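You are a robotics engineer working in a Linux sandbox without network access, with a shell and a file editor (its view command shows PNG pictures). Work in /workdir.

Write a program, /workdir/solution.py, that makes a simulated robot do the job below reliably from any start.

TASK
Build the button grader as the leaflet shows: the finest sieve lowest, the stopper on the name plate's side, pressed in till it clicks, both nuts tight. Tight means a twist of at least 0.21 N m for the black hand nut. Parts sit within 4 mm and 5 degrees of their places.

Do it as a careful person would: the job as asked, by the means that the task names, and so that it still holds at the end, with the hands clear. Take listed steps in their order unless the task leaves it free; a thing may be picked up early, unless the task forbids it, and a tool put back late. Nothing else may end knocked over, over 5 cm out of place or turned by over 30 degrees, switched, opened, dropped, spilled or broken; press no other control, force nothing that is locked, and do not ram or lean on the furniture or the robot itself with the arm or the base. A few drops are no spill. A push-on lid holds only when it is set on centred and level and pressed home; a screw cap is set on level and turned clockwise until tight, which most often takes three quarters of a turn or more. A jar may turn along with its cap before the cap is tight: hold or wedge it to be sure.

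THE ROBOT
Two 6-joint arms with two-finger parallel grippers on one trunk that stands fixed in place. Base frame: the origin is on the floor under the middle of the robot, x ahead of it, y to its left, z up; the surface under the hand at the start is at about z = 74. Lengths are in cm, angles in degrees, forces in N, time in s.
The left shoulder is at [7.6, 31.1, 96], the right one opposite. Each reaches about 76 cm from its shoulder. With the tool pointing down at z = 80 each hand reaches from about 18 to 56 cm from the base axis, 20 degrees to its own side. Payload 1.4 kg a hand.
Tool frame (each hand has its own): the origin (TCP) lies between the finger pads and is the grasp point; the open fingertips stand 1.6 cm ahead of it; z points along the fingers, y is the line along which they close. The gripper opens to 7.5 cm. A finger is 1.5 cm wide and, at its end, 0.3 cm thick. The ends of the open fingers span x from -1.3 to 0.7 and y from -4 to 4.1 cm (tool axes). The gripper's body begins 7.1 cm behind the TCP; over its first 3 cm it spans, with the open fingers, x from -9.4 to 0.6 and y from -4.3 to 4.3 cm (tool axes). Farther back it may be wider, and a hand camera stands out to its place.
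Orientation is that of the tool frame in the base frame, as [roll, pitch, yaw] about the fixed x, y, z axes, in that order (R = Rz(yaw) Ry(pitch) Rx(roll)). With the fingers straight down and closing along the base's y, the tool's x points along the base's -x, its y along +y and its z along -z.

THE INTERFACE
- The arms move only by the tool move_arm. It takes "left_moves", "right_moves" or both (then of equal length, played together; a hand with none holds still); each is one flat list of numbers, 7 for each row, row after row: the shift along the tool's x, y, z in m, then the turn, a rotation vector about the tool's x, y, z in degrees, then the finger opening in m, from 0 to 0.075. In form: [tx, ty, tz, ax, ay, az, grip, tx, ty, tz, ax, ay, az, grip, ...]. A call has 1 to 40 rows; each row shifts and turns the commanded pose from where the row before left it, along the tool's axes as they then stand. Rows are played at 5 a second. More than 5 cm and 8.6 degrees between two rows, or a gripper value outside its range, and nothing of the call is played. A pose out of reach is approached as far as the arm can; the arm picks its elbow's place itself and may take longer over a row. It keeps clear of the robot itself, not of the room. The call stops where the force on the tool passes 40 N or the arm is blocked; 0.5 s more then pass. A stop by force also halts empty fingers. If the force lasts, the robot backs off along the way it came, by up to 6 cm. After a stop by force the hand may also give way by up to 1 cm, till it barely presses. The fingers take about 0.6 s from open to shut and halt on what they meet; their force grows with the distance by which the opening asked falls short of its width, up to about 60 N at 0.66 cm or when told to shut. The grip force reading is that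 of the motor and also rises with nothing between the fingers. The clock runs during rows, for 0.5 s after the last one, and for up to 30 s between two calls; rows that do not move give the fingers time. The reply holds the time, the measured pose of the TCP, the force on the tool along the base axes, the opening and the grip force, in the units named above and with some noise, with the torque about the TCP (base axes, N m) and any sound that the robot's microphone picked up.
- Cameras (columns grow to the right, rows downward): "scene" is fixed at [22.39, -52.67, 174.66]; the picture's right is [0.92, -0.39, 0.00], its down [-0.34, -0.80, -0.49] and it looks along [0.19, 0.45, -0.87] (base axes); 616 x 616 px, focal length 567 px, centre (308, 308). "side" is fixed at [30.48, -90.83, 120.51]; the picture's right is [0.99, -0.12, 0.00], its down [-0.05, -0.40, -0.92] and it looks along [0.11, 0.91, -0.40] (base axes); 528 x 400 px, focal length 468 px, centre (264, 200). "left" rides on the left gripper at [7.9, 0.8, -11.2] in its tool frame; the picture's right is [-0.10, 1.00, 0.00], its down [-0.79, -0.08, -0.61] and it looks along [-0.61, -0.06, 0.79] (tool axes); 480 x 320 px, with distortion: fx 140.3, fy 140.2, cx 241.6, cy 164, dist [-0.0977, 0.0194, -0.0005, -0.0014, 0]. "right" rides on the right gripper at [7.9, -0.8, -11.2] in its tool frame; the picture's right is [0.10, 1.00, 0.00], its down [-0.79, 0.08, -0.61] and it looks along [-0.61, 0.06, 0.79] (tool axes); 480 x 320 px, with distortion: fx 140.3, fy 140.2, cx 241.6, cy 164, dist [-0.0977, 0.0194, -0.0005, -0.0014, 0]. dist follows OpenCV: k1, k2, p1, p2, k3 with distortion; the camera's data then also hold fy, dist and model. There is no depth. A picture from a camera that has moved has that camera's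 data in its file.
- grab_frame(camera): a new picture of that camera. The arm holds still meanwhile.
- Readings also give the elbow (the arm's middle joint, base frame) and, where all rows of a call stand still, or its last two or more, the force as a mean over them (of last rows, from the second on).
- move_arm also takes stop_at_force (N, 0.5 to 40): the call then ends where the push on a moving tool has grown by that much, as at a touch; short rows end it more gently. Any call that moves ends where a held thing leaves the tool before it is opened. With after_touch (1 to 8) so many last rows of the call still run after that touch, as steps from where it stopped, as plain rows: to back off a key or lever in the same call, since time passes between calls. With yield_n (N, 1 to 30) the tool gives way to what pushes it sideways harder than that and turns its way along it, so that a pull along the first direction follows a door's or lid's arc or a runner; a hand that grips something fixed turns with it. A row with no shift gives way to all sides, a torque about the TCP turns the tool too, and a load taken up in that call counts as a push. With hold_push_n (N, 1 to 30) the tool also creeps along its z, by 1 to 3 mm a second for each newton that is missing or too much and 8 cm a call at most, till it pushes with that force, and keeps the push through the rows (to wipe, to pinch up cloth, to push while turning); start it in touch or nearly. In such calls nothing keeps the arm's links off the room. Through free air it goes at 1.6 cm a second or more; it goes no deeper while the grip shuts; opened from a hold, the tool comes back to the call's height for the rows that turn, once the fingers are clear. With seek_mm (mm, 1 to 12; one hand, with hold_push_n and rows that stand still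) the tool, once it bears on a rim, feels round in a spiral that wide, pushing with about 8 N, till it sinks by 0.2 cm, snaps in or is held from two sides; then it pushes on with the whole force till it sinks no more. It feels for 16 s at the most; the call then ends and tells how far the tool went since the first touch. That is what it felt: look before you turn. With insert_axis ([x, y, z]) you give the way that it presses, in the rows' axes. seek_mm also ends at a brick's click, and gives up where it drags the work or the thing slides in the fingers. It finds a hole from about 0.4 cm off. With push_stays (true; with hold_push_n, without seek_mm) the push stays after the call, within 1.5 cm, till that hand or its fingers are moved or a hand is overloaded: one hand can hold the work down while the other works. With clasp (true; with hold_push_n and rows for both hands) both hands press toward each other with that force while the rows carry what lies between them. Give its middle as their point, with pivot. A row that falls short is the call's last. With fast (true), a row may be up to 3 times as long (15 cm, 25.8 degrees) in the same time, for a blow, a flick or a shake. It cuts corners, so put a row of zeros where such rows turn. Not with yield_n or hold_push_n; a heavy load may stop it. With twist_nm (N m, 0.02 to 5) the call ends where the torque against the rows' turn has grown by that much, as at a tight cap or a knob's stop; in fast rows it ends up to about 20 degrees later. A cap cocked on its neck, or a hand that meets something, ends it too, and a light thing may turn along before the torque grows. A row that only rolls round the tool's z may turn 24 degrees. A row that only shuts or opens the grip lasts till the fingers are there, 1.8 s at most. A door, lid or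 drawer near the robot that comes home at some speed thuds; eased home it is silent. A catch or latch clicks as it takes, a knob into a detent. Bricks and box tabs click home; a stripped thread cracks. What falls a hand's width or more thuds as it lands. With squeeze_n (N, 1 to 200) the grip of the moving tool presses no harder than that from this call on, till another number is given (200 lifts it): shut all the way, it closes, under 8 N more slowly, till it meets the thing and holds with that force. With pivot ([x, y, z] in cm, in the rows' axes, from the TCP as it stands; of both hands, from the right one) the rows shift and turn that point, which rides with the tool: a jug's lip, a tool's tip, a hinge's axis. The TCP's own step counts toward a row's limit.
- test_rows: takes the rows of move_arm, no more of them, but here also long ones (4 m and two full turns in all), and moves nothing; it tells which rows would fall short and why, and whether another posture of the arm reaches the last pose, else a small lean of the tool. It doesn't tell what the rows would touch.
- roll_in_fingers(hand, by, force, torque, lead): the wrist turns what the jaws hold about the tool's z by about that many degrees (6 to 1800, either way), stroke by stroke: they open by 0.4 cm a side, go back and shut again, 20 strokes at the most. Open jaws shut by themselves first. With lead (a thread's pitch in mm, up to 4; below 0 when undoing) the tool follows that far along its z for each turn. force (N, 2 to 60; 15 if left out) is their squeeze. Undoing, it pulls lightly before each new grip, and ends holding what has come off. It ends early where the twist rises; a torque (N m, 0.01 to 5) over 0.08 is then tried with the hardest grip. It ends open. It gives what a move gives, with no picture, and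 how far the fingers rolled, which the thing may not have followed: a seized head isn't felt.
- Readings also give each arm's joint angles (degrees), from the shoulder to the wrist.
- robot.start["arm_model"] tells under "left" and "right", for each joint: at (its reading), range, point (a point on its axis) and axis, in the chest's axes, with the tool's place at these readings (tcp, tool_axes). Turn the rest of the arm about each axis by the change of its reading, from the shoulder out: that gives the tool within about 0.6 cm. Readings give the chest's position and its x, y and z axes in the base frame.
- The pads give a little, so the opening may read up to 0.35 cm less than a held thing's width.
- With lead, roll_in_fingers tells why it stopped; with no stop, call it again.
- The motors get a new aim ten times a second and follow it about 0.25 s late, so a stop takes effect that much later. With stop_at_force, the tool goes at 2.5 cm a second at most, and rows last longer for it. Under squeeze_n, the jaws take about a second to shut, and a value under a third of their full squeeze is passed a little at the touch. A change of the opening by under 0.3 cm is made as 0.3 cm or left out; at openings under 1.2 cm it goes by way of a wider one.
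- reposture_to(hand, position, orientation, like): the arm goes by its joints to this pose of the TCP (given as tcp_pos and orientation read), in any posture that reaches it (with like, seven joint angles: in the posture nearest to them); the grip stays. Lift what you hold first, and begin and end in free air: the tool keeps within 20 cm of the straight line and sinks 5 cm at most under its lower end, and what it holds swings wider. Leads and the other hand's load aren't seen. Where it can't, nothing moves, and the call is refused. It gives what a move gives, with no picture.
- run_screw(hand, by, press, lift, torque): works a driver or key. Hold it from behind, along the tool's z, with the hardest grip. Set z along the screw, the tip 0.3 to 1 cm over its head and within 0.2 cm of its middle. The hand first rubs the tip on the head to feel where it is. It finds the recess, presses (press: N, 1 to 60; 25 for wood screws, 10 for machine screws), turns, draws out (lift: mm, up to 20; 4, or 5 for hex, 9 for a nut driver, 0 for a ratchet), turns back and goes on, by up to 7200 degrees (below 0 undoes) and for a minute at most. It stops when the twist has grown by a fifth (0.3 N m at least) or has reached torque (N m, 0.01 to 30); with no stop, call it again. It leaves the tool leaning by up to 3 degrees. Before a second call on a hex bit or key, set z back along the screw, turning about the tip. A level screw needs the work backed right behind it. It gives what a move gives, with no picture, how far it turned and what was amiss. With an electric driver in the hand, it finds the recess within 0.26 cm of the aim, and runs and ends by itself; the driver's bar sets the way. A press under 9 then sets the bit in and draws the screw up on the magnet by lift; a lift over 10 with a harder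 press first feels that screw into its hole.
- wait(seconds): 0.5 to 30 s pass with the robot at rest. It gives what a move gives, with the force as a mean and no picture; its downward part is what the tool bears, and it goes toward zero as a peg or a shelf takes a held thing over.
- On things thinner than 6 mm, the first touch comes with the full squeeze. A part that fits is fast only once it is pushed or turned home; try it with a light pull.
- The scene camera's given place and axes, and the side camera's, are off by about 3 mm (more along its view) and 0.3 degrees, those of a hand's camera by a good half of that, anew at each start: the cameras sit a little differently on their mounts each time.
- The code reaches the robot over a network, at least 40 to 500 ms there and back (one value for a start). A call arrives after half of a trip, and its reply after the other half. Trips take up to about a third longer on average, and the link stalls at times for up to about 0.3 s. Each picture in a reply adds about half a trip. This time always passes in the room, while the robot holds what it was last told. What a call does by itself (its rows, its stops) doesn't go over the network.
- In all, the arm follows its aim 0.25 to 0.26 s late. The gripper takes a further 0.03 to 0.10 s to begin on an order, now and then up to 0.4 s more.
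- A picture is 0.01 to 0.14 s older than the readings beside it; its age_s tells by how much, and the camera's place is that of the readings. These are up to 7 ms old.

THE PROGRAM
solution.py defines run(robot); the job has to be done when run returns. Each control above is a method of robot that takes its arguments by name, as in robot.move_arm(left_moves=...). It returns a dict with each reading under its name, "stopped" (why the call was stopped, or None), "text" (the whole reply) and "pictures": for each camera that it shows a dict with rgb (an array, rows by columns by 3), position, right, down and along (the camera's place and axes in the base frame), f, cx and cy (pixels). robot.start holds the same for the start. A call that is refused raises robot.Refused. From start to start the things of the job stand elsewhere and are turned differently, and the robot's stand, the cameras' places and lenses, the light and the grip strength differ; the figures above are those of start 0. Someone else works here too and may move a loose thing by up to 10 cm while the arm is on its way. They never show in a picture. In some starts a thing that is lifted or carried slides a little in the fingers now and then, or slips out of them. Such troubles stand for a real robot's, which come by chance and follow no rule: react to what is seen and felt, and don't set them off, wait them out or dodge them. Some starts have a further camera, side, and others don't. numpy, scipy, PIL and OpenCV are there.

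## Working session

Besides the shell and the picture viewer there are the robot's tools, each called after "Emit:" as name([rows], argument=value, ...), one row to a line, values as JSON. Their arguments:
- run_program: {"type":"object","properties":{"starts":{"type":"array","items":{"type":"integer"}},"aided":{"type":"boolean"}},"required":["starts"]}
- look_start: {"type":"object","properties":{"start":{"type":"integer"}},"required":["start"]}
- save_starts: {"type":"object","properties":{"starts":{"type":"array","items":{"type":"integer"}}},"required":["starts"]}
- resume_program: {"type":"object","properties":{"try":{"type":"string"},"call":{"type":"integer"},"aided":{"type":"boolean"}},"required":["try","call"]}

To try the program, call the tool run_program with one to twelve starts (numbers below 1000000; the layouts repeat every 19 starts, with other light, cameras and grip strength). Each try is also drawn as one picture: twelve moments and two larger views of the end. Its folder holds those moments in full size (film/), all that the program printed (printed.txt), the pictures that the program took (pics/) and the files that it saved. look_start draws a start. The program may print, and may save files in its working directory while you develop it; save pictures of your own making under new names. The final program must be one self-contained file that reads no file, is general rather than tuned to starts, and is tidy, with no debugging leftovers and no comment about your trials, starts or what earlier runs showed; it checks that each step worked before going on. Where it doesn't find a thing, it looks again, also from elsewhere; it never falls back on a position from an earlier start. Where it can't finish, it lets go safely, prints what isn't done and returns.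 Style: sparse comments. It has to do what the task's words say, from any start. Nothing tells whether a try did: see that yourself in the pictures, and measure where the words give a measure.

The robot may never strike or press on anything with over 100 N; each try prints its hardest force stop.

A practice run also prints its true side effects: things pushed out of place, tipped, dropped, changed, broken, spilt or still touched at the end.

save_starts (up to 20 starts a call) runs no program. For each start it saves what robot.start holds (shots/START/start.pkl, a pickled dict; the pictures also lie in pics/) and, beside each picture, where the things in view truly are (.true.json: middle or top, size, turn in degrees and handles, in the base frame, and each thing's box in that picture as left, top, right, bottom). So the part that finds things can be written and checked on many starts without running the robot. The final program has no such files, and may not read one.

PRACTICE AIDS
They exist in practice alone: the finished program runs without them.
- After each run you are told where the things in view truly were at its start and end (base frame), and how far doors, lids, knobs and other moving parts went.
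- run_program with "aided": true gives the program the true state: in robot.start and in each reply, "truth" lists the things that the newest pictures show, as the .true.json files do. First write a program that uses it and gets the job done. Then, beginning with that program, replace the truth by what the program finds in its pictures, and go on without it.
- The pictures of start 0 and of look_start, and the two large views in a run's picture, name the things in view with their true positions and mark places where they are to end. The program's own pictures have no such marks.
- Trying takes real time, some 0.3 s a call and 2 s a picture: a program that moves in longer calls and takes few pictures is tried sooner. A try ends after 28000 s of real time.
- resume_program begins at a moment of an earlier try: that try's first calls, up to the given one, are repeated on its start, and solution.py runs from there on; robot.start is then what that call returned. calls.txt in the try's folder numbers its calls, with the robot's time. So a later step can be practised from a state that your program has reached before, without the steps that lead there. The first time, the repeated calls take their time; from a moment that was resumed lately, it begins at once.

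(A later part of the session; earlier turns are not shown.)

```bash
cd /workdir && ls && wc -l src/*.py my/*.py && cat src/a_head.py src/b_kin.py src/c_model.py
```

```text
__pycache__
mk.sh
my
pics
runs
shots
solution.py
src
start0
    96 src/a_head.py
    55 src/b_kin.py
   163 src/c_model.py
   233 src/d_vision.py
    44 src/e_find.py
   113 src/f_arm.py
   126 src/g_world.py
   147 src/h_plan.py
    95 src/i_moves.py
    58 my/dev.py
    25 my/e1.py
    17 my/e2.py
    40 my/e3.py
    29 my/e4.py
    25 my/e5.py
    25 my/kin.py
    20 my/kin0.py
    56 my/lib0.py
    18 my/mont.py
    38 my/off.py
    16 my/show.py
     9 my/t1.py
    31 my/t2.py
    62 my/t3.py
    22 my/t4.py
    17 my/t5.py
    32 my/t6.py
    16 my/t7.py
    17 my/t8.py
    14 my/t9.py
     9 my/tab.py
    17 my/u1.py
     6 my/u2.py
    18 my/u3.py
    27 my/u4.py
     9 my/u5.py
    12 my/u6.py
    20 my/u7.py
    10 my/u8.py
    14 my/u9.py
    17 my/v1.py
   185 my/vis0.py
    41 my/x1.py
    14 my/x2.py
    31 my/xb.py
  2089 total
"""Builds the button grader: pan, five sieves, lid, stopper, cross bar, buffers and nuts."""
import collections
import copy
import functools
import itertools

import cv2
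import numpy as np
from scipy import fft
from scipy.sparse.csgraph import dijkstra
from scipy.spatial import ConvexHull
from scipy.spatial.transform import Rotation

TABLE = 74.0
UP = np.array([0.0, 0.0, 1.0])
HANDS = ("left", "right")


class Trouble(Exception):
    """A step did not work out."""


# ---------------------------------------------------------------- poses (cm, degrees)

def rot(vector):
    return cv2.Rodrigues(np.radians(np.asarray(vector, float)))[0]


def rotvec(R):
    return Rotation.from_matrix(R).as_rotvec(degrees=True)


def pose(p=(0, 0, 0), R=None):
    T = np.eye(4)
    T[:3, 3] = p
    if R is not None:
        T[:3, :3] = R
    return T


def flat(x, y, z, yaw=0.0):
    return pose((x, y, z), rot((0, 0, yaw)))


def inv(T):
    return pose(-T[:3, :3].T @ T[:3, 3], T[:3, :3].T)


def apply(T, P):
    return np.asarray(P, float) @ T[:3, :3].T + T[:3, 3]


def twist(x):
    return pose(x[:3], rot(x[3:]))


def untwist(T):
    return np.r_[T[:3, 3], rotvec(T[:3, :3])]


def shifted(T, d):
    return pose(T[:3, 3] + d, T[:3, :3])


def yaw_of(T):
    return np.degrees(np.arctan2(T[1, 0], T[0, 0]))


def lean_of(T):
    return np.degrees(np.arccos(np.clip(T[2, 2], -1, 1)))


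def wrap(angle, period=360.0):
    return (angle + period / 2) % period - period / 2


def norm(v):
    return np.linalg.norm(v, axis=-1)


def unit(v):
    return v / np.maximum(norm(v), 1e-9)[..., None]


def tool_poses(c):
    """From x, y, z, heading, tilt and side lean: fingers down, the camera behind them, tips swung forward by tilt."""
    c = np.asarray(c, float)
    T = np.zeros(c.shape[:-1] + (4, 4)) + np.eye(4)
    R = Rotation.from_euler("ZYX", (c[..., 3:] * (1, -1, 1)).reshape(-1, 3), degrees=True).as_matrix()
    T[..., :3, :3], T[..., :3, 3] = R.reshape(c.shape[:-1] + (3, 3)) * (-1, 1, -1), c[..., :3]
    return T


def coordinates(T):
    angles = Rotation.from_matrix(T[..., :3, :3].reshape(-1, 3, 3) * (-1, 1, -1)).as_euler("ZYX", degrees=True)
    return np.concatenate([T[..., :3, 3], angles.reshape(T.shape[:-2] + (3,)) * (1, -1, 1)], -1)


# ---------------------------------------------------------------- arm geometry

LINKS = ((0, 0, 0), (2, 0, 0), (0, 0, 26.4), (24.5, 0, 6), (7.4, 0, 0), (0, 0, 0))
AXES = (2, 1, 1, 1, 2, 0)
FLANGE = pose((16.63, 0, -4.4), np.array([[0, 0, 1.0], [0, 1, 0], [-1, 0, 0]]))
LOWEST = np.array([-100, -60, 30, -86, -80, -116.0])
HIGHEST = np.array([100, 105, 165, 86, 80, 116.0])
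MASSES = ((1, (0, 0, 13), 1.2), (2, (12, 0, 5), 1.0), (3, (4, 0, 2), 0.45), (4, (2, 0, 0), 0.4), (5, (8, 0, -0.5), 0.7))


def link_frames(q):
    """Frames of the six links and the tool, from the shoulder, for any array of joint angles."""
    a = np.radians(q - np.array([0, 0, 90, 0, 0, 0]))
    T, frames = np.eye(4), []
    for j, (offset, axis) in enumerate(zip(LINKS, AXES)):
        M = np.zeros(a.shape[:-1] + (4, 4)) + pose(offset)
        u, v = (axis + 1) % 3, (axis + 2) % 3
        M[..., u, u] = M[..., v, v] = np.cos(a[..., j])
        M[..., v, u] = np.sin(a[..., j])
        M[..., u, v] = -M[..., v, u]
        T = T @ M
        frames.append(T)
    return frames + [T @ FLANGE]


def joint_angles(T):
    """Inverse of link_frames; a pose out of reach gives a straight elbow."""
    F = T @ inv(FLANGE)
    w = F[..., :3, 3]
    turn = np.arctan2(w[..., 1], w[..., 0])
    c, s = np.cos(turn)[..., None], np.sin(turn)[..., None]
    out, across, up = c * F[..., 0, :3] + s * F[..., 1, :3], c * F[..., 1, :3] - s * F[..., 0, :3], F[..., 2, :3]
    pitch = np.arctan2(-up[..., 0], out[..., 0])
    r = norm(w[..., :2]) - 2 - 7.4 * np.cos(pitch)
    h = w[..., 2] + 7.4 * np.sin(pitch)
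    upper, fore = 26.4, np.hypot(24.5, 6)
    bend = np.arccos(np.clip((r * r + h * h - upper ** 2 - fore ** 2) / (2 * upper * fore), -1, 1))
    shoulder = np.arctan2(r, h) - np.arctan2(fore * np.sin(bend), upper + fore * np.cos(bend))
    elbow = bend + np.arctan2(6, 24.5)
    return np.degrees(np.stack([turn, shoulder, elbow, pitch + np.pi / 2 - shoulder - elbow,
                                np.arcsin(np.clip(across[..., 0], -1, 1)),
                                np.arctan2(-across[..., 2], across[..., 1])], -1))


def gravity_torques(q):
    frames = link_frames(q)
    torque = np.zeros(q.shape)
    for link, centre, mass in MASSES:
        P = frames[link][..., :3, :] @ np.r_[centre, 1]
        for j in range(1, min(link, 4) + 1):
            lever, axis = P - frames[j][..., :3, 3], frames[j][..., :3, AXES[j]]
            torque[..., j] += 0.0981 * mass * (lever[..., 0] * axis[..., 1] - lever[..., 1] * axis[..., 0])
    return torque


# ---------------------------------------------------------------- shapes of the things

# Lightness, redness and blueness against the table's: of a top face, then of a side face.
PAINTS = dict(
    table=(0, 0, 0, 0, 0, 0), white=(0.18, -0.08, 0.25, -0.26, -0.05, 0.17),
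    red=(-0.52, 0.72, -0.32, -1.05, 0.9, -0.5), yellow=(-0.13, 0.09, -0.85, -0.92, 0.17, -1.4),
    green=(-0.51, -0.55, 0.09, -1.05, -0.66, 0.03), blue=(-0.46, -0.36, 1.05, -1.06, -0.47, 1.25),
    black=(-0.85, -0.06, 0.24, -1.4, -0.04, 0.17), mesh=(-0.3, -0.07, 0.23, -0.6, -0.04, 0.1),
    floor=(-0.4, -0.1, 0.29, -0.6, -0.05, 0.15), walnut=(-0.7, 0.25, -0.24, -1.12, 0.26, -0.38),
    pine=(-0.17, 0.12, -0.29, -0.5, 0.13, -0.33), handle=(-0.63, 0.3, -0.4, -1.2, 0.34, -0.6),
    frame=(-0.25, -0.06, 0.27, -0.7, 0.03, 0.1), rod=(-0.3, -0.05, 0.17, -0.48, 0.04, -0.02),
    bar=(0.1, -0.1, 0.32, -0.29, -0.02, 0.08), hole=(-0.7, -0.03, 0.1, -0.7, -0.03, 0.1),
    rubber=(-0.25, -0.09, 0.29, -0.68, -0.03, 0.1), orange=(-0.39, 0.64, -0.7, -0.97, 0.7, -0.95),
    brass=(-0.3, 0.08, -0.55, -0.7, 0.15, -0.8), plate=(-0.3, 0.02, -0.03, -0.3, 0.02, -0.03),
    nut=(-0.85, -0.02, 0.05, -1.3, -0.02, 0.08), robot=(-1.0, -0.05, 0.2, -1.2, -0.05, 0.2))
PAINT = {name: k for k, name in enumerate(PAINTS)}
TOP_TONE, SIDE_TONE = np.split(np.array(list(PAINTS.values())), 2, 1)
SHINY = np.isin(list(PAINTS), ("mesh", "frame", "rod", "bar", "hole", "brass", "plate"))
TONE_SPREAD = np.c_[0.27 + 0.15 * SHINY, (0.05, 0.07) + 0.25 * np.abs(TOP_TONE[:, 1:]) + (0.03, 0.1) * np.abs(TOP_TONE[:, :1])]

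TRAYS = ("white", "red", "yellow", "green", "blue", "black")
KIT = dict(dict.fromkeys(TRAYS[1:] + ("base", "white", "lid", "bar", "stopper"), 1), nut=2, buffer=2)
ROD_X, ROD_SHOULDER, ROD_TOP = 9.2, 21.5, 24.7
PITCH, DECK, HOLE_Y = 2.5, 3.2, -3.3


def box(x, y, heights, paint, at=(0, 0)):
    return np.array([[-x, -y], [x, -y], [x, y], [-x, y]], float) + at, heights, paint


def disc(r, heights, paint, at=(0, 0)):
    a = np.arange(24) * np.pi / 12
    return np.c_[np.cos(a), np.sin(a)] * r * 1.005 + at, heights, paint


def walls(heights, paint):
    return [box(5.69, 0.4, heights, paint, (0, s * 5.29)) for s in (1, -1)] + \
           [box(0.4, 5.69, heights, paint, (s * 5.29, 0)) for s in (1, -1)]


class Shape:
    """Convex solids for casting rays, and points along their edges."""

    def __init__(self, prisms=(), hulls=()):
        self.solids, corners, edges = [], [], []
        for outline, (low, high), paint in prisms:
            following = np.roll(outline, -1, 0)
            along = unit(following - outline)
            normal = np.c_[along[:, 1], -along[:, 0], 0 * along[:, 0]]
            offsets = np.r_[(normal[:, :2] * outline).sum(1), high, -low]
            self.solids.append((np.vstack([normal, UP, -UP]), offsets, PAINT[paint]))
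            for j, (a, b) in enumerate(zip(outline, following)):
                corners += [(*a, low), (*a, high)]
                edges.append((np.r_[a, high], np.r_[b, high], normal[j], UP))
                if high - low > 0.05:
                    edges.append((np.r_[a, low], np.r_[b, low], normal[j], -UP))
                    edges.append((np.r_[a, low], np.r_[a, high], normal[j], normal[j - 1]))
        for points in hulls:
            planes = np.unique(ConvexHull(points).equations.round(4), axis=0)
            self.solids.append((planes[:, :3], -planes[:, 3], PAINT["robot"]))
            corners += list(points)
        rows = []
        for a, b, one, other in edges:
            count = int(np.ceil(norm(b - a) / 0.3))
            rows += [np.r_[a + (b - a) * (j + 0.5) / count, (b - a) / count, one, other] for j in range(count)]
        self.points, self.steps, self.face_a, self.face_b = np.split(np.reshape(rows, (-1, 12)), 4, 1)
        self.rank = np.arange(len(rows)) * 0.618034 % 1
        self.low, self.high = np.min(corners, 0), np.max(corners, 0)
        self.middle = (self.low + self.high) / 2
        self.radius = norm(corners - self.middle).max()


def make_shapes():
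    rods = [disc(r, heights, paint, (s * ROD_X, 0)) for s in (1, -1) for r, heights, paint in (
        (1.03, (DECK, 3.67), "frame"), (0.68, (DECK, ROD_SHOULDER), "rod"), (0.38, (ROD_SHOULDER, ROD_TOP), "rod"))]
    parts = {kind: walls((0.5, 3.0), kind) + [box(4.89, 4.89, (0, 0.85), "floor" if kind == "white" else "mesh")]
             for kind in TRAYS}
    parts.update(
        base=[box(11.47, 6.97, (0.35, DECK), "walnut"), box(5.55, 0.01, (0.76, 2.77), "plate", (0, -6.98))]
        + walls((DECK, 3.8), "frame") + rods,
        lid=[box(5.7, 5.7, (0.5, 1.35), "pine"), box(2.95, 1.04, (1.35, 3.0), "handle"),
             disc(1.1, (1.35, 1.36), "hole", (0, HOLE_Y))],
        bar=[box(10.79, 1.09, (0, 1.2), "bar")] + [disc(0.45, (1.2, 1.21), "hole", (s * ROD_X, 0)) for s in (1, -1)],
        buffer=[disc(1.08, (0, 1.0), "rubber"), disc(0.45, (1.0, 1.01), "hole")],
        nut=[disc(1.46, (0.6, 1.6), "nut"), disc(0.78, (1.6, 1.61), "brass"), disc(0.38, (1.6, 1.62), "nut")],
        stopper=[disc(1.48, (0.8, 2.1), "orange"), disc(0.97, (0, 0.8), "orange")])
    return {kind: Shape(prisms) for kind, prisms in parts.items()}


SHAPES = make_shapes()

# Upright blocks that stand for the things as obstacles: x, half length, half width, rounding, bottom, top.
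BLOCKS = dict({kind: [(0, 5.7, 5.7, 0, 0, 3.0)] for kind in TRAYS},
              base=[(0, 11.5, 7, 0, 0, 3.8)] + [(s * ROD_X, 0, 0, r, 0, top) for s in (1, -1)
                                                for r, top in ((0.7, ROD_SHOULDER), (0.4, ROD_TOP))],
              lid=[(0, 5.7, 5.7, 0, 0, 1.4), (0, 3, 1.05, 0, 0, 3.1)], bar=[(0, 10.8, 1.1, 0, 0, 1.2)],
              buffer=[(0, 0, 0, 1.1, 0, 1.0)], nut=[(0, 0, 0, 1.5, 0, 1.6)], stopper=[(0, 0, 0, 1.5, 0, 2.2)])


@functools.lru_cache(None)
def gripper_shape(width):
    finger = ((0.8, -0.1, 1.7), (-1.4, -0.1, 1.7), (0.8, 0.4, 1.7), (-1.4, 0.4, 1.7), (0.9, -0.1, -7), (0.9, 2.4, -7),
              (0.9, 2.2, -5.2), (-9.4, -0.1, -5), (-9.4, 1.5, -5), (-9.4, -0.1, -7), (-9.4, 2, -7))
    return Shape(hulls=[[(x, s * (width / 2 + y), z) for x, y, z in finger] for s in (1, -1)] + [
        list(itertools.product((0.9, -9.4), (-4.6, 4.6), (-6.2, -10))),
        list(itertools.product((-1.2, -7.6), (-3.2, 3.2), (-10, -25)))])


class Body:
    """A frame that hangs on another one, or on the room."""
    size = 6

    def __init__(self, T=None, parent=None, kind=None, shape=None):
        self.T = np.eye(4) if T is None else T
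        self.parent, self.kind, self.shape = parent, kind, SHAPES.get(kind, shape)

    @property
    def W(self):
        return self.T if self.parent is None else self.parent.W @ self.T

    def chain(self):
        return [self] + (self.parent.chain() if self.parent else [])

    def motion(self):
        """Velocity at the room's origin and spin (radians) for a unit of each unknown."""
        W = self.W
        axes, spins = W[:3, :3].T, np.radians(W[:3, :3].T)
        return np.block([[axes, 0 * axes], [np.cross(W[:3, 3], spins), spins]]).T

    def nudge(self, x):
        self.T = self.T @ twist(x)


class Linkage(Body):
    """The joints of an arm: they stand off their readings and sag under weight."""
    size = 12

    def __init__(self, shoulder):
        super().__init__(parent=shoulder)
        self.error, self.q = np.r_[np.zeros(6), 0, 0.045, 0.048, 0.2, 0.93, 0], None

    def true_angles(self, q):
        return q + self.error[:6] + self.error[6:] * gravity_torques(q)

    def read_angles(self, true):
        return true - self.error[:6] - self.error[6:] * gravity_torques(true - self.error[:6])

    def set(self, q):
        self.q = q
        self.frames = link_frames(self.true_angles(q))
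        self.T = self.frames[-1]

    def motion(self):
        frames = self.parent.W @ np.array(self.frames[:6])
        spins = np.radians(frames[np.arange(6), :3, AXES])
        joints = np.c_[np.cross(frames[:, :3, 3], spins), spins].T
        return np.c_[joints, joints * gravity_torques(self.q)]

    def nudge(self, x):
        self.error = self.error + x
        self.set(self.q)
```

```bash
cd /workdir && cat src/d_vision.py src/e_find.py
```

```text
# ---------------------------------------------------------------- fitting shapes to pictures

OPPONENT = np.array([[1 / 3, 1 / 3, 1 / 3], [1.2, -1.2, 0], [-0.75, -0.75, 1.5]])


def tones(rgb):
    """Lightness, redness and blueness, in which a change of light is only a shift."""
    return np.log(np.maximum(rgb, 0) + 12.0) @ OPPONENT.T


def shade(paint, slope):
    return SIDE_TONE[paint] + (TOP_TONE - SIDE_TONE)[paint] * np.clip(slope, 0, 1)[..., None]


def likeness(tone, paint, slope=1.0):
    return np.exp(-0.5 * (((tone - shade(paint, np.asarray(slope))) / TONE_SPREAD[paint]) ** 2).sum(-1))


def camera_pose(picture):
    u, _, vt = np.linalg.svd(np.c_[picture["right"], picture["down"], picture["along"]])
    return pose(picture["position"], u @ vt)


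class View:
    def __init__(self, picture, camera):
        self.camera, self.light = camera, np.zeros(3)
        self.rgb = np.asarray(picture["rgb"], np.float32)
        self.focal = np.array([picture["f"], picture.get("fy", picture["f"])])
        self.centre = np.array([picture["cx"], picture["cy"]]) - 0.5
        self.dist = np.asarray(picture.get("dist", np.zeros(5)), float)

    def lens(self, Q):
        x = np.clip(Q[..., :2] / np.maximum(Q[..., 2:], 1e-3), -9, 9)
        a, b, k = x[..., :1], x[..., 1:], self.dist
        r = a * a + b * b
        skew = np.concatenate([2 * k[2] * a * b + k[3] * (r + 2 * a * a), k[2] * (r + 2 * b * b) + 2 * k[3] * a * b], -1)
        return (x * (1 + k[0] * r + k[1] * r * r + k[4] * r ** 3) + skew) * self.focal + self.centre

    def project(self, P):
        return self.lens(apply(inv(self.camera.W), P))

    def inside(self, uv):
        return ((uv > 3) & (uv < np.array(self.rgb.shape[1::-1]) - 4)).all(-1)

    def pixels(self, uv):
        uv = uv.astype(np.float32)
        return cv2.remap(self.rgb, uv[..., 0], uv[..., 1], cv2.INTER_CUBIC, borderMode=cv2.BORDER_REPLICATE)

    def sample(self, P):
        """The tones at a grid of points in the room, and which of them lie in the picture."""
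        Q = apply(inv(self.camera.W), P)
        uv = self.lens(Q)
        return tones(self.pixels(uv)) - self.light, self.inside(uv) & (Q[..., 2] > 1.5)

    def bare_table(self, P, scene):
        eye = self.camera.W[:3, 3]
        return cast(eye, unit(P.reshape(-1, 3) - eye), scene)[1].reshape(P.shape[:-1]) == PAINT["table"]

    def measure_light(self, scene):
        self.light = np.zeros(3)
        P = grid(np.arange(33.0, 63), np.arange(-48.0, 56), TABLE)
        tone, shown = self.sample(P)
        tone = tone[shown & self.bare_table(P, scene)]
        self.light = np.median(tone, 0) if len(tone) > 30 else np.median(tones(self.rgb[:100]), (0, 1))

    def prefers(self, scene, other, body):
        """By how much the colours round a body agree better with one scene than with another, and on how many pixels."""
        eye, middle, s = self.camera.W[:3, 3], apply(body.W, body.shape.middle), np.linspace(-1, 1, 60)
        P = middle + grid(s, s, 0) @ np.linalg.svd((middle - eye)[None])[2][::-1] * body.shape.radius
        tone, shown = self.sample(P)
        rays = unit(P[shown] - eye)
        (_, paint, slope), (_, paint2, slope2) = cast(eye, rays, scene), cast(eye, rays, other)
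        gain = (likeness(tone[shown], paint, slope) - likeness(tone[shown], paint2, slope2))[paint != paint2]
        area = (self.focal[0] * body.shape.radius / 30 / norm(middle - eye)) ** 2
        return np.array([gain.sum(), len(gain)]) * area


def grid(xs, ys, z):
    return np.stack(np.broadcast_arrays(xs[:, None], ys[None], float(z)), -1)


def cast(eye, rays, scene):
    """Distance, paint and upward slope of the face that each ray meets first."""
    depth = np.where(rays[:, 2] < -1e-3, (TABLE - eye[2]) / np.minimum(rays[:, 2], -1e-3), 1e4)
    paint, slope = np.zeros(len(rays), int), np.ones(len(rays))
    for body in scene:
        W, shape = body.W, body.shape
        origin, local = apply(inv(W), eye), rays @ W[:3, :3]
        middle = shape.middle - origin
        near = np.flatnonzero(middle @ middle - (local @ middle) ** 2 < shape.radius ** 2)
        for normals, offsets, own in shape.solids if len(near) else ():
            rate = local[near] @ normals.T + 1e-12
            crossing = (offsets - normals @ origin) / rate
            entries = np.where(rate < 0, crossing, -1e9)
            entry = entries.max(1)
            hit = (entry > 0) & (entry < depth[near]) & (entry < np.where(rate > 0, crossing, 1e9).min(1))
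            k = near[hit]
            depth[k], paint[k], slope[k] = entry[hit], own, normals[entries[hit].argmax(1)] @ W[2, :3]
    return depth, paint, slope


class Edges:
    """Points on the edges of bodies that a view should show, and the like edges near them in its picture."""

    def __init__(self, view, bodies, scene, reach):
        self.view, self.bodies = view, bodies
        lens = view.camera.W
        eye, found = lens[:3, 3], []
        for k, body in enumerate(bodies):
            shape, W = body.shape, body.W
            sight = apply(inv(W), eye) - shape.points
            a, b = (sight * shape.face_a).sum(1) > 0, (sight * shape.face_b).sum(1) > 0
            chosen = np.flatnonzero((a != b) | (a & b & ((shape.face_a * shape.face_b).sum(1) < 0.5)))
            local, step = shape.points[chosen], shape.steps[chosen] @ W[:3, :3].T
            P = apply(W, local)
            uv = view.project(P)
            run = view.project(P + 0.1 * step) - uv
            keep = view.inside(uv) & ((P - eye) @ lens[:3, 2] > 1.5) & (shape.rank[chosen] < norm(run) * 4)
            found.append(np.c_[np.full(len(P), k), local, P, step, uv, unit(run)[:, ::-1] * (-1, 1)][keep])
        owner, local, P, step, uv, across = np.split(np.vstack(found), (1, 4, 7, 10, 12), 1)
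        side = unit(np.cross(P - eye, step))
        scale = ((view.project(P + 0.01 * side) - uv) * across).sum(1) / 0.01 + 1e-9
        half = 0.5 * side / scale[:, None]
        depth, paint, slope = (x.reshape(2, -1) for x in cast(eye, unit(np.vstack([P - half, P + half]) - eye), scene))
        expected = shade(paint, slope)
        contrast, rod = expected[1] - expected[0], (paint == PAINT["rod"]).sum(0) == 1
        keep = (depth.min(0) > norm(P - eye) - 0.25 - 3 / np.abs(scale)) & ((norm(contrast) > 0.12) | rod) \
            & (paint != PAINT["robot"]).all(0)
        self.owner, self.local, self.uv, self.across = owner[keep, 0].astype(int), local[keep], uv[keep], across[keep]
        self.match = np.zeros(keep.sum())
        if keep.any():
            self.search(contrast[keep], SHINY[paint[:, keep]].any(0), rod[keep], reach)

    def search(self, contrast, shiny, rod, reach):
        s = np.arange(-reach - 2, reach + 2.01, 0.5)
        across = self.across[:, None]
        line, along = self.uv[:, None] + s[:, None] * across, across[..., ::-1] * (1, -1)
        profile = sum(self.view.pixels(line + k * along) for k in (-0.8, 0, 0.8)) / 3
        steep, tone, s = norm(profile[:, 4:-2] - profile[:, 2:-4]), tones(profile), s[4:-4]
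        weight = np.where(shiny[:, None, None], (0.3, 1, 1), 1.0)
        seen, wanted = (tone[:, 7:-1] - tone[:, 1:-7]) * weight, contrast[:, None] * weight
        like = np.clip(((unit(seen) * unit(wanted)).sum(-1) - 0.35) / 0.45, 0, 1) \
            * np.clip((norm(seen) / (norm(wanted) + 1e-6) - 0.12) / 0.33, 0, 1)
        before, here, after = steep[:, :-2], steep[:, 1:-1], steep[:, 2:]
        quality = np.where(rod[:, None], 0.6, like) * np.clip((here - 3) / 12, 0, 1) * ((here > before) & (here >= after))
        offset = s + 0.25 * np.clip((before - after) / np.minimum(before - 2 * here + after, -1e-6), -1, 1)
        best = np.argsort(-quality * (1 - 0.3 * np.abs(s) / reach), 1)[:, :3]
        self.offset, self.quality = np.take_along_axis(offset, best, 1), np.take_along_axis(quality, best, 1)

    def equations(self, spread):
        """For each body: normal equations for its motion against the camera."""
        if not len(self.owner):
            return
        W = np.array([body.W for body in self.bodies])[self.owner]
        P = np.einsum("nij,nj->ni", W[:, :3, :3], self.local) + W[:, :3, 3]
        uv = self.view.project(P[:, None] + 0.01 * np.eye(4)[:, 1:])
        x = ((uv - self.uv[:, None]) * self.across[:, None]).sum(-1)
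        gradient, error = (x[:, 1:] - x[:, :1]) / 0.01, x[:, :1] - self.offset
        belief = self.quality * np.exp(-0.5 * (error / spread) ** 2)
        weight = self.quality * belief / (belief.sum(1, keepdims=True) + 0.25) / (1.6 * spread) ** 2
        self.match = (np.minimum(2 * self.quality, 1) * np.exp(-0.5 * error ** 2)).max(1)
        rows = np.c_[gradient, np.cross(P, gradient)]
        for k in np.unique(self.owner):
            own = self.owner == k
            yield self.bodies[k], rows[own].T @ (rows * weight.sum(1)[:, None])[own], rows[own].T @ (weight * error).sum(1)[own]

    def support(self, body):
        """How many edge points of the body should show, and how many of them do."""
        own = self.owner == self.bodies.index(body)
        return np.array([own.sum(), self.match[own].sum()])


class Belief:
    """A Kalman filter over the places of all things and the errors of arms and cameras."""

    def __init__(self):
        self.slots, self.cov = {}, np.zeros((0, 0))

    def reset(self, body, sigma):
        if body not in self.slots:
            self.slots[body] = slice(len(self.cov), len(self.cov) + body.size)
            self.cov = np.pad(self.cov, (0, body.size))
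        self.loosen(body, sigma, 0.0)

    def loosen(self, body, sigma, keep=1.0):
        k = self.slots[body]
        self.cov[k] *= keep
        self.cov[:, k] *= keep
        self.cov[k, k] += np.diag(np.square(sigma))

    def coupling(self, body, other, motions):
        J = np.zeros((6, len(self.cov)))
        for sign, chain in ((1, body.chain()), (-1, other.chain() if other else ())):
            for link in chain:
                if link in self.slots:
                    if link not in motions:
                        motions[link] = link.motion()
                    J[:, self.slots[link]] += sign * motions[link]
        return J

    def doubt(self, body, other=None):
        """Standard deviations of a body's pose against another, in its own axes."""
        J = np.linalg.solve(body.motion(), self.coupling(body, other, {}))
        return np.sqrt(np.abs(np.diag(J @ self.cov @ J.T)))

    def shift(self, x):
        for body, k in self.slots.items():
            if np.abs(x[k]).max() > 1e-9:
                body.nudge(x[k])

    def fit(self, views, bodies, scene, reaches):
        """Moves everything till the edges of the bodies lie on those in the pictures; returns their support."""
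        n = len(self.cov)
        moved, eye, slack = np.zeros(n), np.eye(n), np.diag(np.square([0.015] * 3 + [0.1] * 3))
        for reach in reaches:
            edges = [Edges(view, bodies, scene, reach) for view in views]
            for spread in np.geomspace(0.7 * reach, max(0.2 * reach, 0.5), 4):
                H, g, motions = np.zeros((n, n)), np.zeros(n), {}
                for seen in edges:
                    for body, A, b in seen.equations(spread):
                        J = self.coupling(body, seen.view.camera, motions)
                        wanted, got = seen.support(body)
                        trust = 1.0 if reach > reaches[-1] else np.clip(got / wanted / 0.2 - 1, 0, 1)
                        soften = trust * np.linalg.inv(np.eye(6) + A @ motions[body] @ slack @ motions[body].T)
                        H, g = H + J.T @ soften @ A @ J, g + J.T @ soften @ b
                total = self.cov @ np.linalg.solve(eye + H @ self.cov, H @ moved - g)
                self.shift(total - moved)
                moved = total
        cov = np.linalg.solve(eye + self.cov @ H, self.cov)
        self.cov, self.edges = (cov + cov.T) / 2, edges
        return {body: sum(seen.support(body) for seen in edges) for body in bodies}


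# ---------------------------------------------------------------- finding things

# Height of the top face, its paints, and the turn after which it looks the same.
LOOKS = dict({kind: (3.0, (kind,), 90) for kind in TRAYS}, white=(3.0, ("white", "floor"), 90),
             base=(3.3, ("walnut", "frame"), 180), lid=(1.8, ("pine", "handle"), 180), bar=(1.2, ("bar",), 180),
             stopper=(2.1, ("orange",), 1), nut=(1.6, ("nut",), 1), buffer=(1.0, ("rubber",), 1))


@functools.lru_cache(None)
def stencils(kind, yaw, cell):
    """Seen from above: the weights of each paint of a thing, then of the table round it."""
    n = int((norm(SHAPES[kind].high[:2]) + 1.5) / cell)
    P, eye = grid(np.arange(-n, n + 1) * cell, np.arange(-n, n + 1) * cell, TABLE), np.array([0, 0, 3e3])
    paint = cast(eye, unit(P.reshape(-1, 3) - eye), [Body(flat(0, 0, TABLE, yaw), kind=kind)])[1].reshape(P.shape[:2])
    away = cv2.distanceTransform((paint == 0).astype(np.uint8), cv2.DIST_L2, 3) * cell
    masks = [paint == PAINT[name] for name in LOOKS[kind][1]] + [(away > 0.35) & (away < 1.25)]
    return np.float32([mask[::-1, ::-1] / mask.sum() for mask in masks])


def candidates(view, kind, others, count, level=TABLE):
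    """Places where the colours of a picture are most like those of a kind of thing, best first."""
    height, paints, period = LOOKS[kind]
    cell = 0.45 if SHAPES[kind].radius > 3 else 0.3
    P = grid(np.arange(10, 92, cell), np.arange(-62, 82, cell), level + height)
    tone, shown = view.sample(P)
    size = [fft.next_fast_len(n + 64, True) for n in shown.shape]
    maps = fft.rfft2(np.float32([likeness(tone, PAINT[name]) * shown for name in paints + ("table",)]).round(3), size)
    best, turn = np.zeros(shown.shape), np.zeros(shown.shape)
    for yaw in range(0, period, 6 if kind == "bar" else 10):
        weights = stencils(kind, yaw, cell)
        n = weights.shape[1] // 2
        *fills, margin = fft.irfft2(maps * fft.rfft2(weights, size), size)[:, n:n + P.shape[0], n:n + P.shape[1]]
        score = fills[0] * (0.5 + fills[-1] if len(fills) > 1 else 1) * (0.15 + margin)
        best, turn = np.maximum(best, score), np.where(score > best, yaw, turn)
    for body in others:
        best[(np.abs(apply(inv(body.W), P)[..., :2]) < body.shape.high[:2] + 0.5).all(-1)] = 0
    found = []
    while len(found) < count and best.max() > 0.06:
        k = np.unravel_index(best.argmax(), best.shape)
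        found.append((best[k], flat(*P[k][:2], level, turn[k])))
        best[norm(P - P[k]) < 1 + SHAPES[kind].high[1]] = 0
    return found
```

```bash
cd /workdir && cat src/f_arm.py src/g_world.py
```

```text
# ---------------------------------------------------------------- an arm with soft, sticking joints

STICKING = np.array([0.38, 0.7, 0.65, 0.45, 0.5, 0.45])
BACKLASH = 0.18
WOBBLE = np.array([0.08] * 3 + [0.15] * 3)
STRIDE = np.array([2.6, 2.6, 2.2, 6.5, 5.0, 5.0])
ARM_BALLS = ((2, (0, 0, 0), 4.5), (2, (7, 0, 5.5), 4.0), (2, (13, 0, 6), 3.6), (2, (19, 0, 6), 3.6),
             (2, (24.5, 0, 6), 4.5), (3, (4, 0, 3.5), 4.0), (3, (7.4, 0, 3.5), 4.0), (4, (0, 0, 0), 4.0))


@functools.lru_cache(None)
def tool_balls(width):
    """Balls (x, y, z, radius) that fill the gripper and its camera."""
    balls = [(-4.4, 0, z, 3.4) for z in (-12, -15)] + [(0.5, 0, -12.5, 1.6), (3, 0, -13, 1.5), (5.5, 0, -13, 1.5)]
    balls += [(8.5, y, -12, 1.7) for y in (-0.8, 0.8)]
    balls += [(x, y, -8.5, 1.5) for x in (-8.1, -5.6, -3.2, -0.7) for y in (-2.9, -1, 1, 2.9)]
    for z, r in ((1.35, 0.25), (0.3, 0.35), (-1, 0.5), (-2.4, 0.7), (-4, 0.95), (-5.8, 1.15)):
        far = max(-1.3 - 1.2 * (1.6 - z), -9.4) + r
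        balls += [(x, s * (width / 2 + r), z, r) for x in np.linspace(far, 0.7 - r, 2 + int(-far / 2)) for s in (1, -1)]
    return np.array(balls)


def read_pose(reply, name):
    return pose(reply[name + "_tcp_pos"], Rotation.from_euler("xyz", reply[name + "_orientation"], degrees=True).as_matrix())


class Arm:
    def __init__(self, name, belief, start):
        self.name, self.belief, self.side = name, belief, 1 if name == "left" else -1
        self.origin = pose(np.round(start["chest position"]) + (6, 30 * self.side, 0))
        self.shoulder = Body(self.origin @ twist(np.array([0, 0, 0, 0, -0.8, 0])))
        self.linkage = Linkage(self.shoulder)
        self.hand = Body(parent=self.linkage)
        self.command = read_pose(start, name)
        self.camera = Body(inv(self.command) @ camera_pose(start["pictures"][name]), self.hand)
        belief.reset(self.shoulder, (1.2, 0.4, 0.3, 0.3, 0.6, 0.3))
        belief.reset(self.linkage, (0.4, 0.5, 0.7, 3, 2, 3, 0, 0.03, 0.03, 0.2, 0.4, 0))
        belief.reset(self.hand, WOBBLE)
        belief.reset(self.camera, [0.17] * 3 + [0.2] * 3)
        self.linkage.set(joint_angles(inv(self.origin) @ self.command))
        self.bias, self.pushing, self.grip, self.held = np.zeros(6), np.zeros(6), 7.5, None
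        self.read(start)

    def read(self, reply, route=()):
        """Takes in a reply; the first joint's link trails its motor by a backlash."""
        before = self.linkage.q
        q = joint_angles(inv(self.origin) @ read_pose(reply, self.name))
        turn = before[0]
        if len(route):
            turn = route[-1][0]
        q[0] = np.clip(turn, q[0] - BACKLASH, q[0] + BACKLASH)
        keep = np.exp(-norm(q - before) / 25)
        self.hand.T = twist(keep * untwist(self.hand.T))
        self.belief.loosen(self.hand, WOBBLE * np.sqrt(1 - keep ** 2), keep)
        self.linkage.set(q)
        self.width, self.torque = reply[self.name + "_gripper_width"], np.array(reply[self.name + "_torque"])
        self.hand.shape = gripper_shape(round(self.width, 1))

    @property
    def place(self):
        return coordinates(self.hand.W)

    @property
    def lag(self):
        """How far the joints stand behind their command."""
        return joint_angles(inv(self.origin) @ self.command) - self.linkage.q

    def angles(self, T):
        """The joint readings at which the tool is truly at T."""
        return self.linkage.read_angles(joint_angles(inv(self.shoulder.W) @ T @ inv(self.hand.T)))

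    def frames(self, q):
        return [self.shoulder.W @ frame for frame in link_frames(self.linkage.true_angles(q))]

    def balls(self, q, width, load=None):
        frames, tool = self.frames(q), tool_balls(round(width, 1))
        if load is not None:
            tool = np.vstack([tool, np.c_[load, np.zeros(len(load))]])
        links = np.stack([frames[k][..., :3, :] @ np.r_[centre, 1] for k, centre, _ in ARM_BALLS], -2)
        hand = np.einsum("...ij,nj->...ni", frames[-1][..., :3, :3], tool[:, :3]) + frames[-1][..., None, :3, 3]
        return np.concatenate([links, hand], -2), np.r_[[ball[2] for ball in ARM_BALLS], tool[:, 3]]

    def route(self, places, pace=1.0):
        """Joint angles, row by row, along straight legs through the places."""
        here, route = self.place, []
        for there in places:
            count = int(1.3 * norm((there - here) / STRIDE) / pace) + 1
            s = np.arange(1, count + 1) / count
            s -= 0.1 * np.sin(2 * np.pi * s) * (count > 3)
            route += list(self.angles(tool_poses(here + s[:, None] * (there - here))))
            here = there
        return route

    def rows(self, route, extra=0.0):
        """Rows whose command leads each joint by as much as it sticks."""
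        rows, last = [], self.linkage.q
        for q in route:
            self.pushing = np.clip(self.pushing + (q - last) / 0.06, -1, 1)
            aim = np.clip(q + self.bias + self.pushing * STICKING + extra, LOWEST - 1.5, HIGHEST + 1.5)
            target, last = self.origin @ link_frames(aim)[-1], q
            step = untwist(inv(self.command) @ target)
            for left in range(int(max(norm(step[:3]) / 4.5, norm(step[3:]) / 8)) + 1, 0, -1):
                step = untwist(inv(self.command) @ target) / left
                rows.append([*step[:3] / 100, *step[3:], self.grip / 100])
                self.command = self.command @ twist(step)
        return rows

    def learn(self, before):
        """After a move through free air: what the joints lag by, beyond their sticking."""
        moved = (np.abs(self.pushing) > 0.95) & ((self.linkage.q - before) * self.pushing > -0.03)
        self.bias += 0.6 * moved * np.clip(self.lag - self.pushing * STICKING - self.bias, -1.5, 1.5)


# ---------------------------------------------------------------- the room as the robot knows it

FLAT = np.array([1, 1, 0.02, 0.1, 0.1, 3])
MAP_X, MAP_Y = np.arange(0.0, 100), np.arange(-70.0, 90)


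class World:
    def __init__(self, robot):
        self.robot, self.belief, self.things, self.views = robot, Belief(), [], []
        self.arms = {name: Arm(name, self.belief, robot.start) for name in HANDS}
        self.cameras = {name: arm.camera for name, arm in self.arms.items()}
        for name, picture in robot.start["pictures"].items():
            if name not in self.cameras:
                self.cameras[name] = Body(camera_pose(picture))
                self.belief.reset(self.cameras[name], (0.4, 0.4, 0.7, 0.35, 0.35, 0.35))
        self.table = self.tall = None

    @property
    def scene(self):
        return self.things + [arm.hand for arm in self.arms.values()]

    def all(self, kind):
        return [thing for thing in self.things if thing.kind == kind]

    def other(self, arm):
        return self.arms["left" if arm.name == "right" else "right"]

    def hang(self, thing, parent, W, sigma):
        thing.parent, thing.T = parent, W if parent is None else inv(parent.W) @ W
        self.belief.reset(thing, sigma)

    def look(self, *names, pictures=None):
        """Takes pictures and fits all known things to them; returns the views and each thing's support."""
        views = [View((pictures or self.robot.grab_frame(camera=name)["pictures"])[name], self.cameras[name])
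                 for name in names]
        support = {}
        if self.things:
            doubt = max(self.belief.doubt(view.camera, self.things[0])[3:].max() for view in views)
            support = self.belief.fit(views, self.things, self.scene, (20, 12, 7, 4, 2.5) if doubt > 1.2 else (8, 4, 2.5))
        for name, view in zip(names, views):
            view.measure_light(self.scene)
            self.views.append((name, view, {arm: (arm.linkage.q, arm.hand.shape) for arm in self.arms.values()}))
        del self.views[:-20]
        return views, support

    def recall(self, count):
        """The last views, placed by what is now known of the arms, each with the grippers as they then stood."""
        recalled = []
        for name, view, postures in self.views[-count:]:
            hands = {arm.name: Body(arm.frames(q)[-1], shape=shape) for arm, (q, shape) in postures.items()}
            view = copy.copy(view)
            view.camera = Body(hands[name].W @ self.cameras[name].T if name in hands else self.cameras[name].W)
            recalled.append((view, list(hands.values())))
        return recalled

    def judge(self, thing, views, still):
        """Fits a proposed thing to the views; the score is over 1 where edges and colours both agree."""
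        own, edges, colours = Belief(), np.zeros(2), np.zeros(2)
        own.reset(thing, 2 * FLAT * (1, 1, 1, 1, 1, 2 * (thing.shape.radius > 3)))
        for k, (view, hands) in enumerate(views):
            own.loosen(thing, 0.15 * FLAT)
            edges += own.fit([view], [thing], still + hands + [thing], (4, 2.5) if k else (10, 6, 4, 2.5))[thing]
            colours += view.prefers(still + hands + [thing], still + hands, thing)
        return min(edges[1] / (edges[0] + 8) / 0.45, colours[0] / (colours[1] + 10) / 0.2)

    def turn_round(self, thing, views):
        """Settles which way round the name plate or the lid's hole is."""
        turned = Body(thing.W @ flat(0, 0, 0, 180), kind=thing.kind)
        still = [other for other in self.things if other is not thing and other.parent is None]
        gain, pixels = sum(view.prefers(still + hands + [turned], still + hands + [thing], thing) for view, hands in views)
        if gain > 0:
            self.hang(thing, None, turned.W, 0.2 * FLAT)
        return abs(gain) / (pixels + 10)

    def search(self, kinds, count):
        """Looks for the missing things of these kinds in the last views."""
        views = self.recall(count)
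        for kind in kinds:
            if len(self.all(kind)) == KIT[kind]:
                continue
            still = [thing for thing in self.things if thing.parent is None or thing.parent.kind == "base"]
            proposals = [(score, k, W) for k, (view, _) in enumerate(views) for score, W in candidates(view, kind, still, 3)]
            tried = []
            for _, k, W in sorted(proposals, key=lambda entry: -entry[0]):
                if len(tried) < 8 and all(norm(W[:3, 3] - thing.W[:3, 3]) > 2 or score < 1 for score, thing in tried):
                    thing = Body(W, kind=kind)
                    near = sorted(views, key=lambda entry: blur(entry[0], W) * (entry is not views[k]))[:4]
                    tried.append((self.judge(thing, near, still), thing))
                    if sum(score > 1.5 for score, _ in tried) == KIT[kind] - len(self.all(kind)):
                        break
            for score, thing in sorted(tried, key=lambda entry: -entry[0]):
                apart = all(norm(thing.W[:3, 3] - twin.W[:3, 3]) > 2 for twin in self.all(kind))
                if score > 1 and apart and len(self.all(kind)) < KIT[kind]:
                    self.things.append(thing)
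                    self.belief.reset(thing, FLAT * (1, 1, 1, 1, 1, thing.shape.radius > 3))
                    if kind in ("base", "lid"):
                        self.turn_round(thing, views)

    def map_table(self):
        """Where the bare table is, and how far each spot is from tall things behind the work."""
        P = grid(MAP_X, MAP_Y, TABLE)
        yes, no = np.zeros((2,) + P.shape[:2])
        for view, hands in self.recall(len(self.views)):
            tone, shown = view.sample(P)
            weight = shown * view.bare_table(P, self.things + hands) / norm(P - view.camera.W[:3, 3]) ** 2
            like = likeness(tone * (0.7, 1, 1), PAINT["table"]) > 0.25
            yes, no = yes + weight * like, no + weight * ~like
        table = yes > 0.6 * no
        for thing in self.things:
            table |= (np.abs(apply(inv(thing.W), P)[..., :2]) < thing.shape.high[:2] + 0.5).all(-1)
        foreign = cv2.morphologyEx(np.uint8(~table), cv2.MORPH_OPEN, np.ones((6, 6)))
        self.table = cv2.distanceTransform(1 - foreign, cv2.DIST_L2, 5) - 1
        self.tall = cv2.distanceTransform(1 - foreign * (P[..., 0] > 50), cv2.DIST_L2, 5) - 0.5


def blur(view, W):
    """Centimetres to a pixel at a place; huge where the view does not hold it."""
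    Q = apply(inv(view.camera.W), W[:3, 3])
    return norm(Q) / view.focal[0] if Q[2] > 2 and view.inside(view.lens(Q)) else 1e3


def lookup(chart, P):
    i, j = (np.clip(np.round(P[..., k] - axis[0]).astype(int), 0, len(axis) - 1) for k, axis in enumerate((MAP_X, MAP_Y)))
    return chart[i, j]
```

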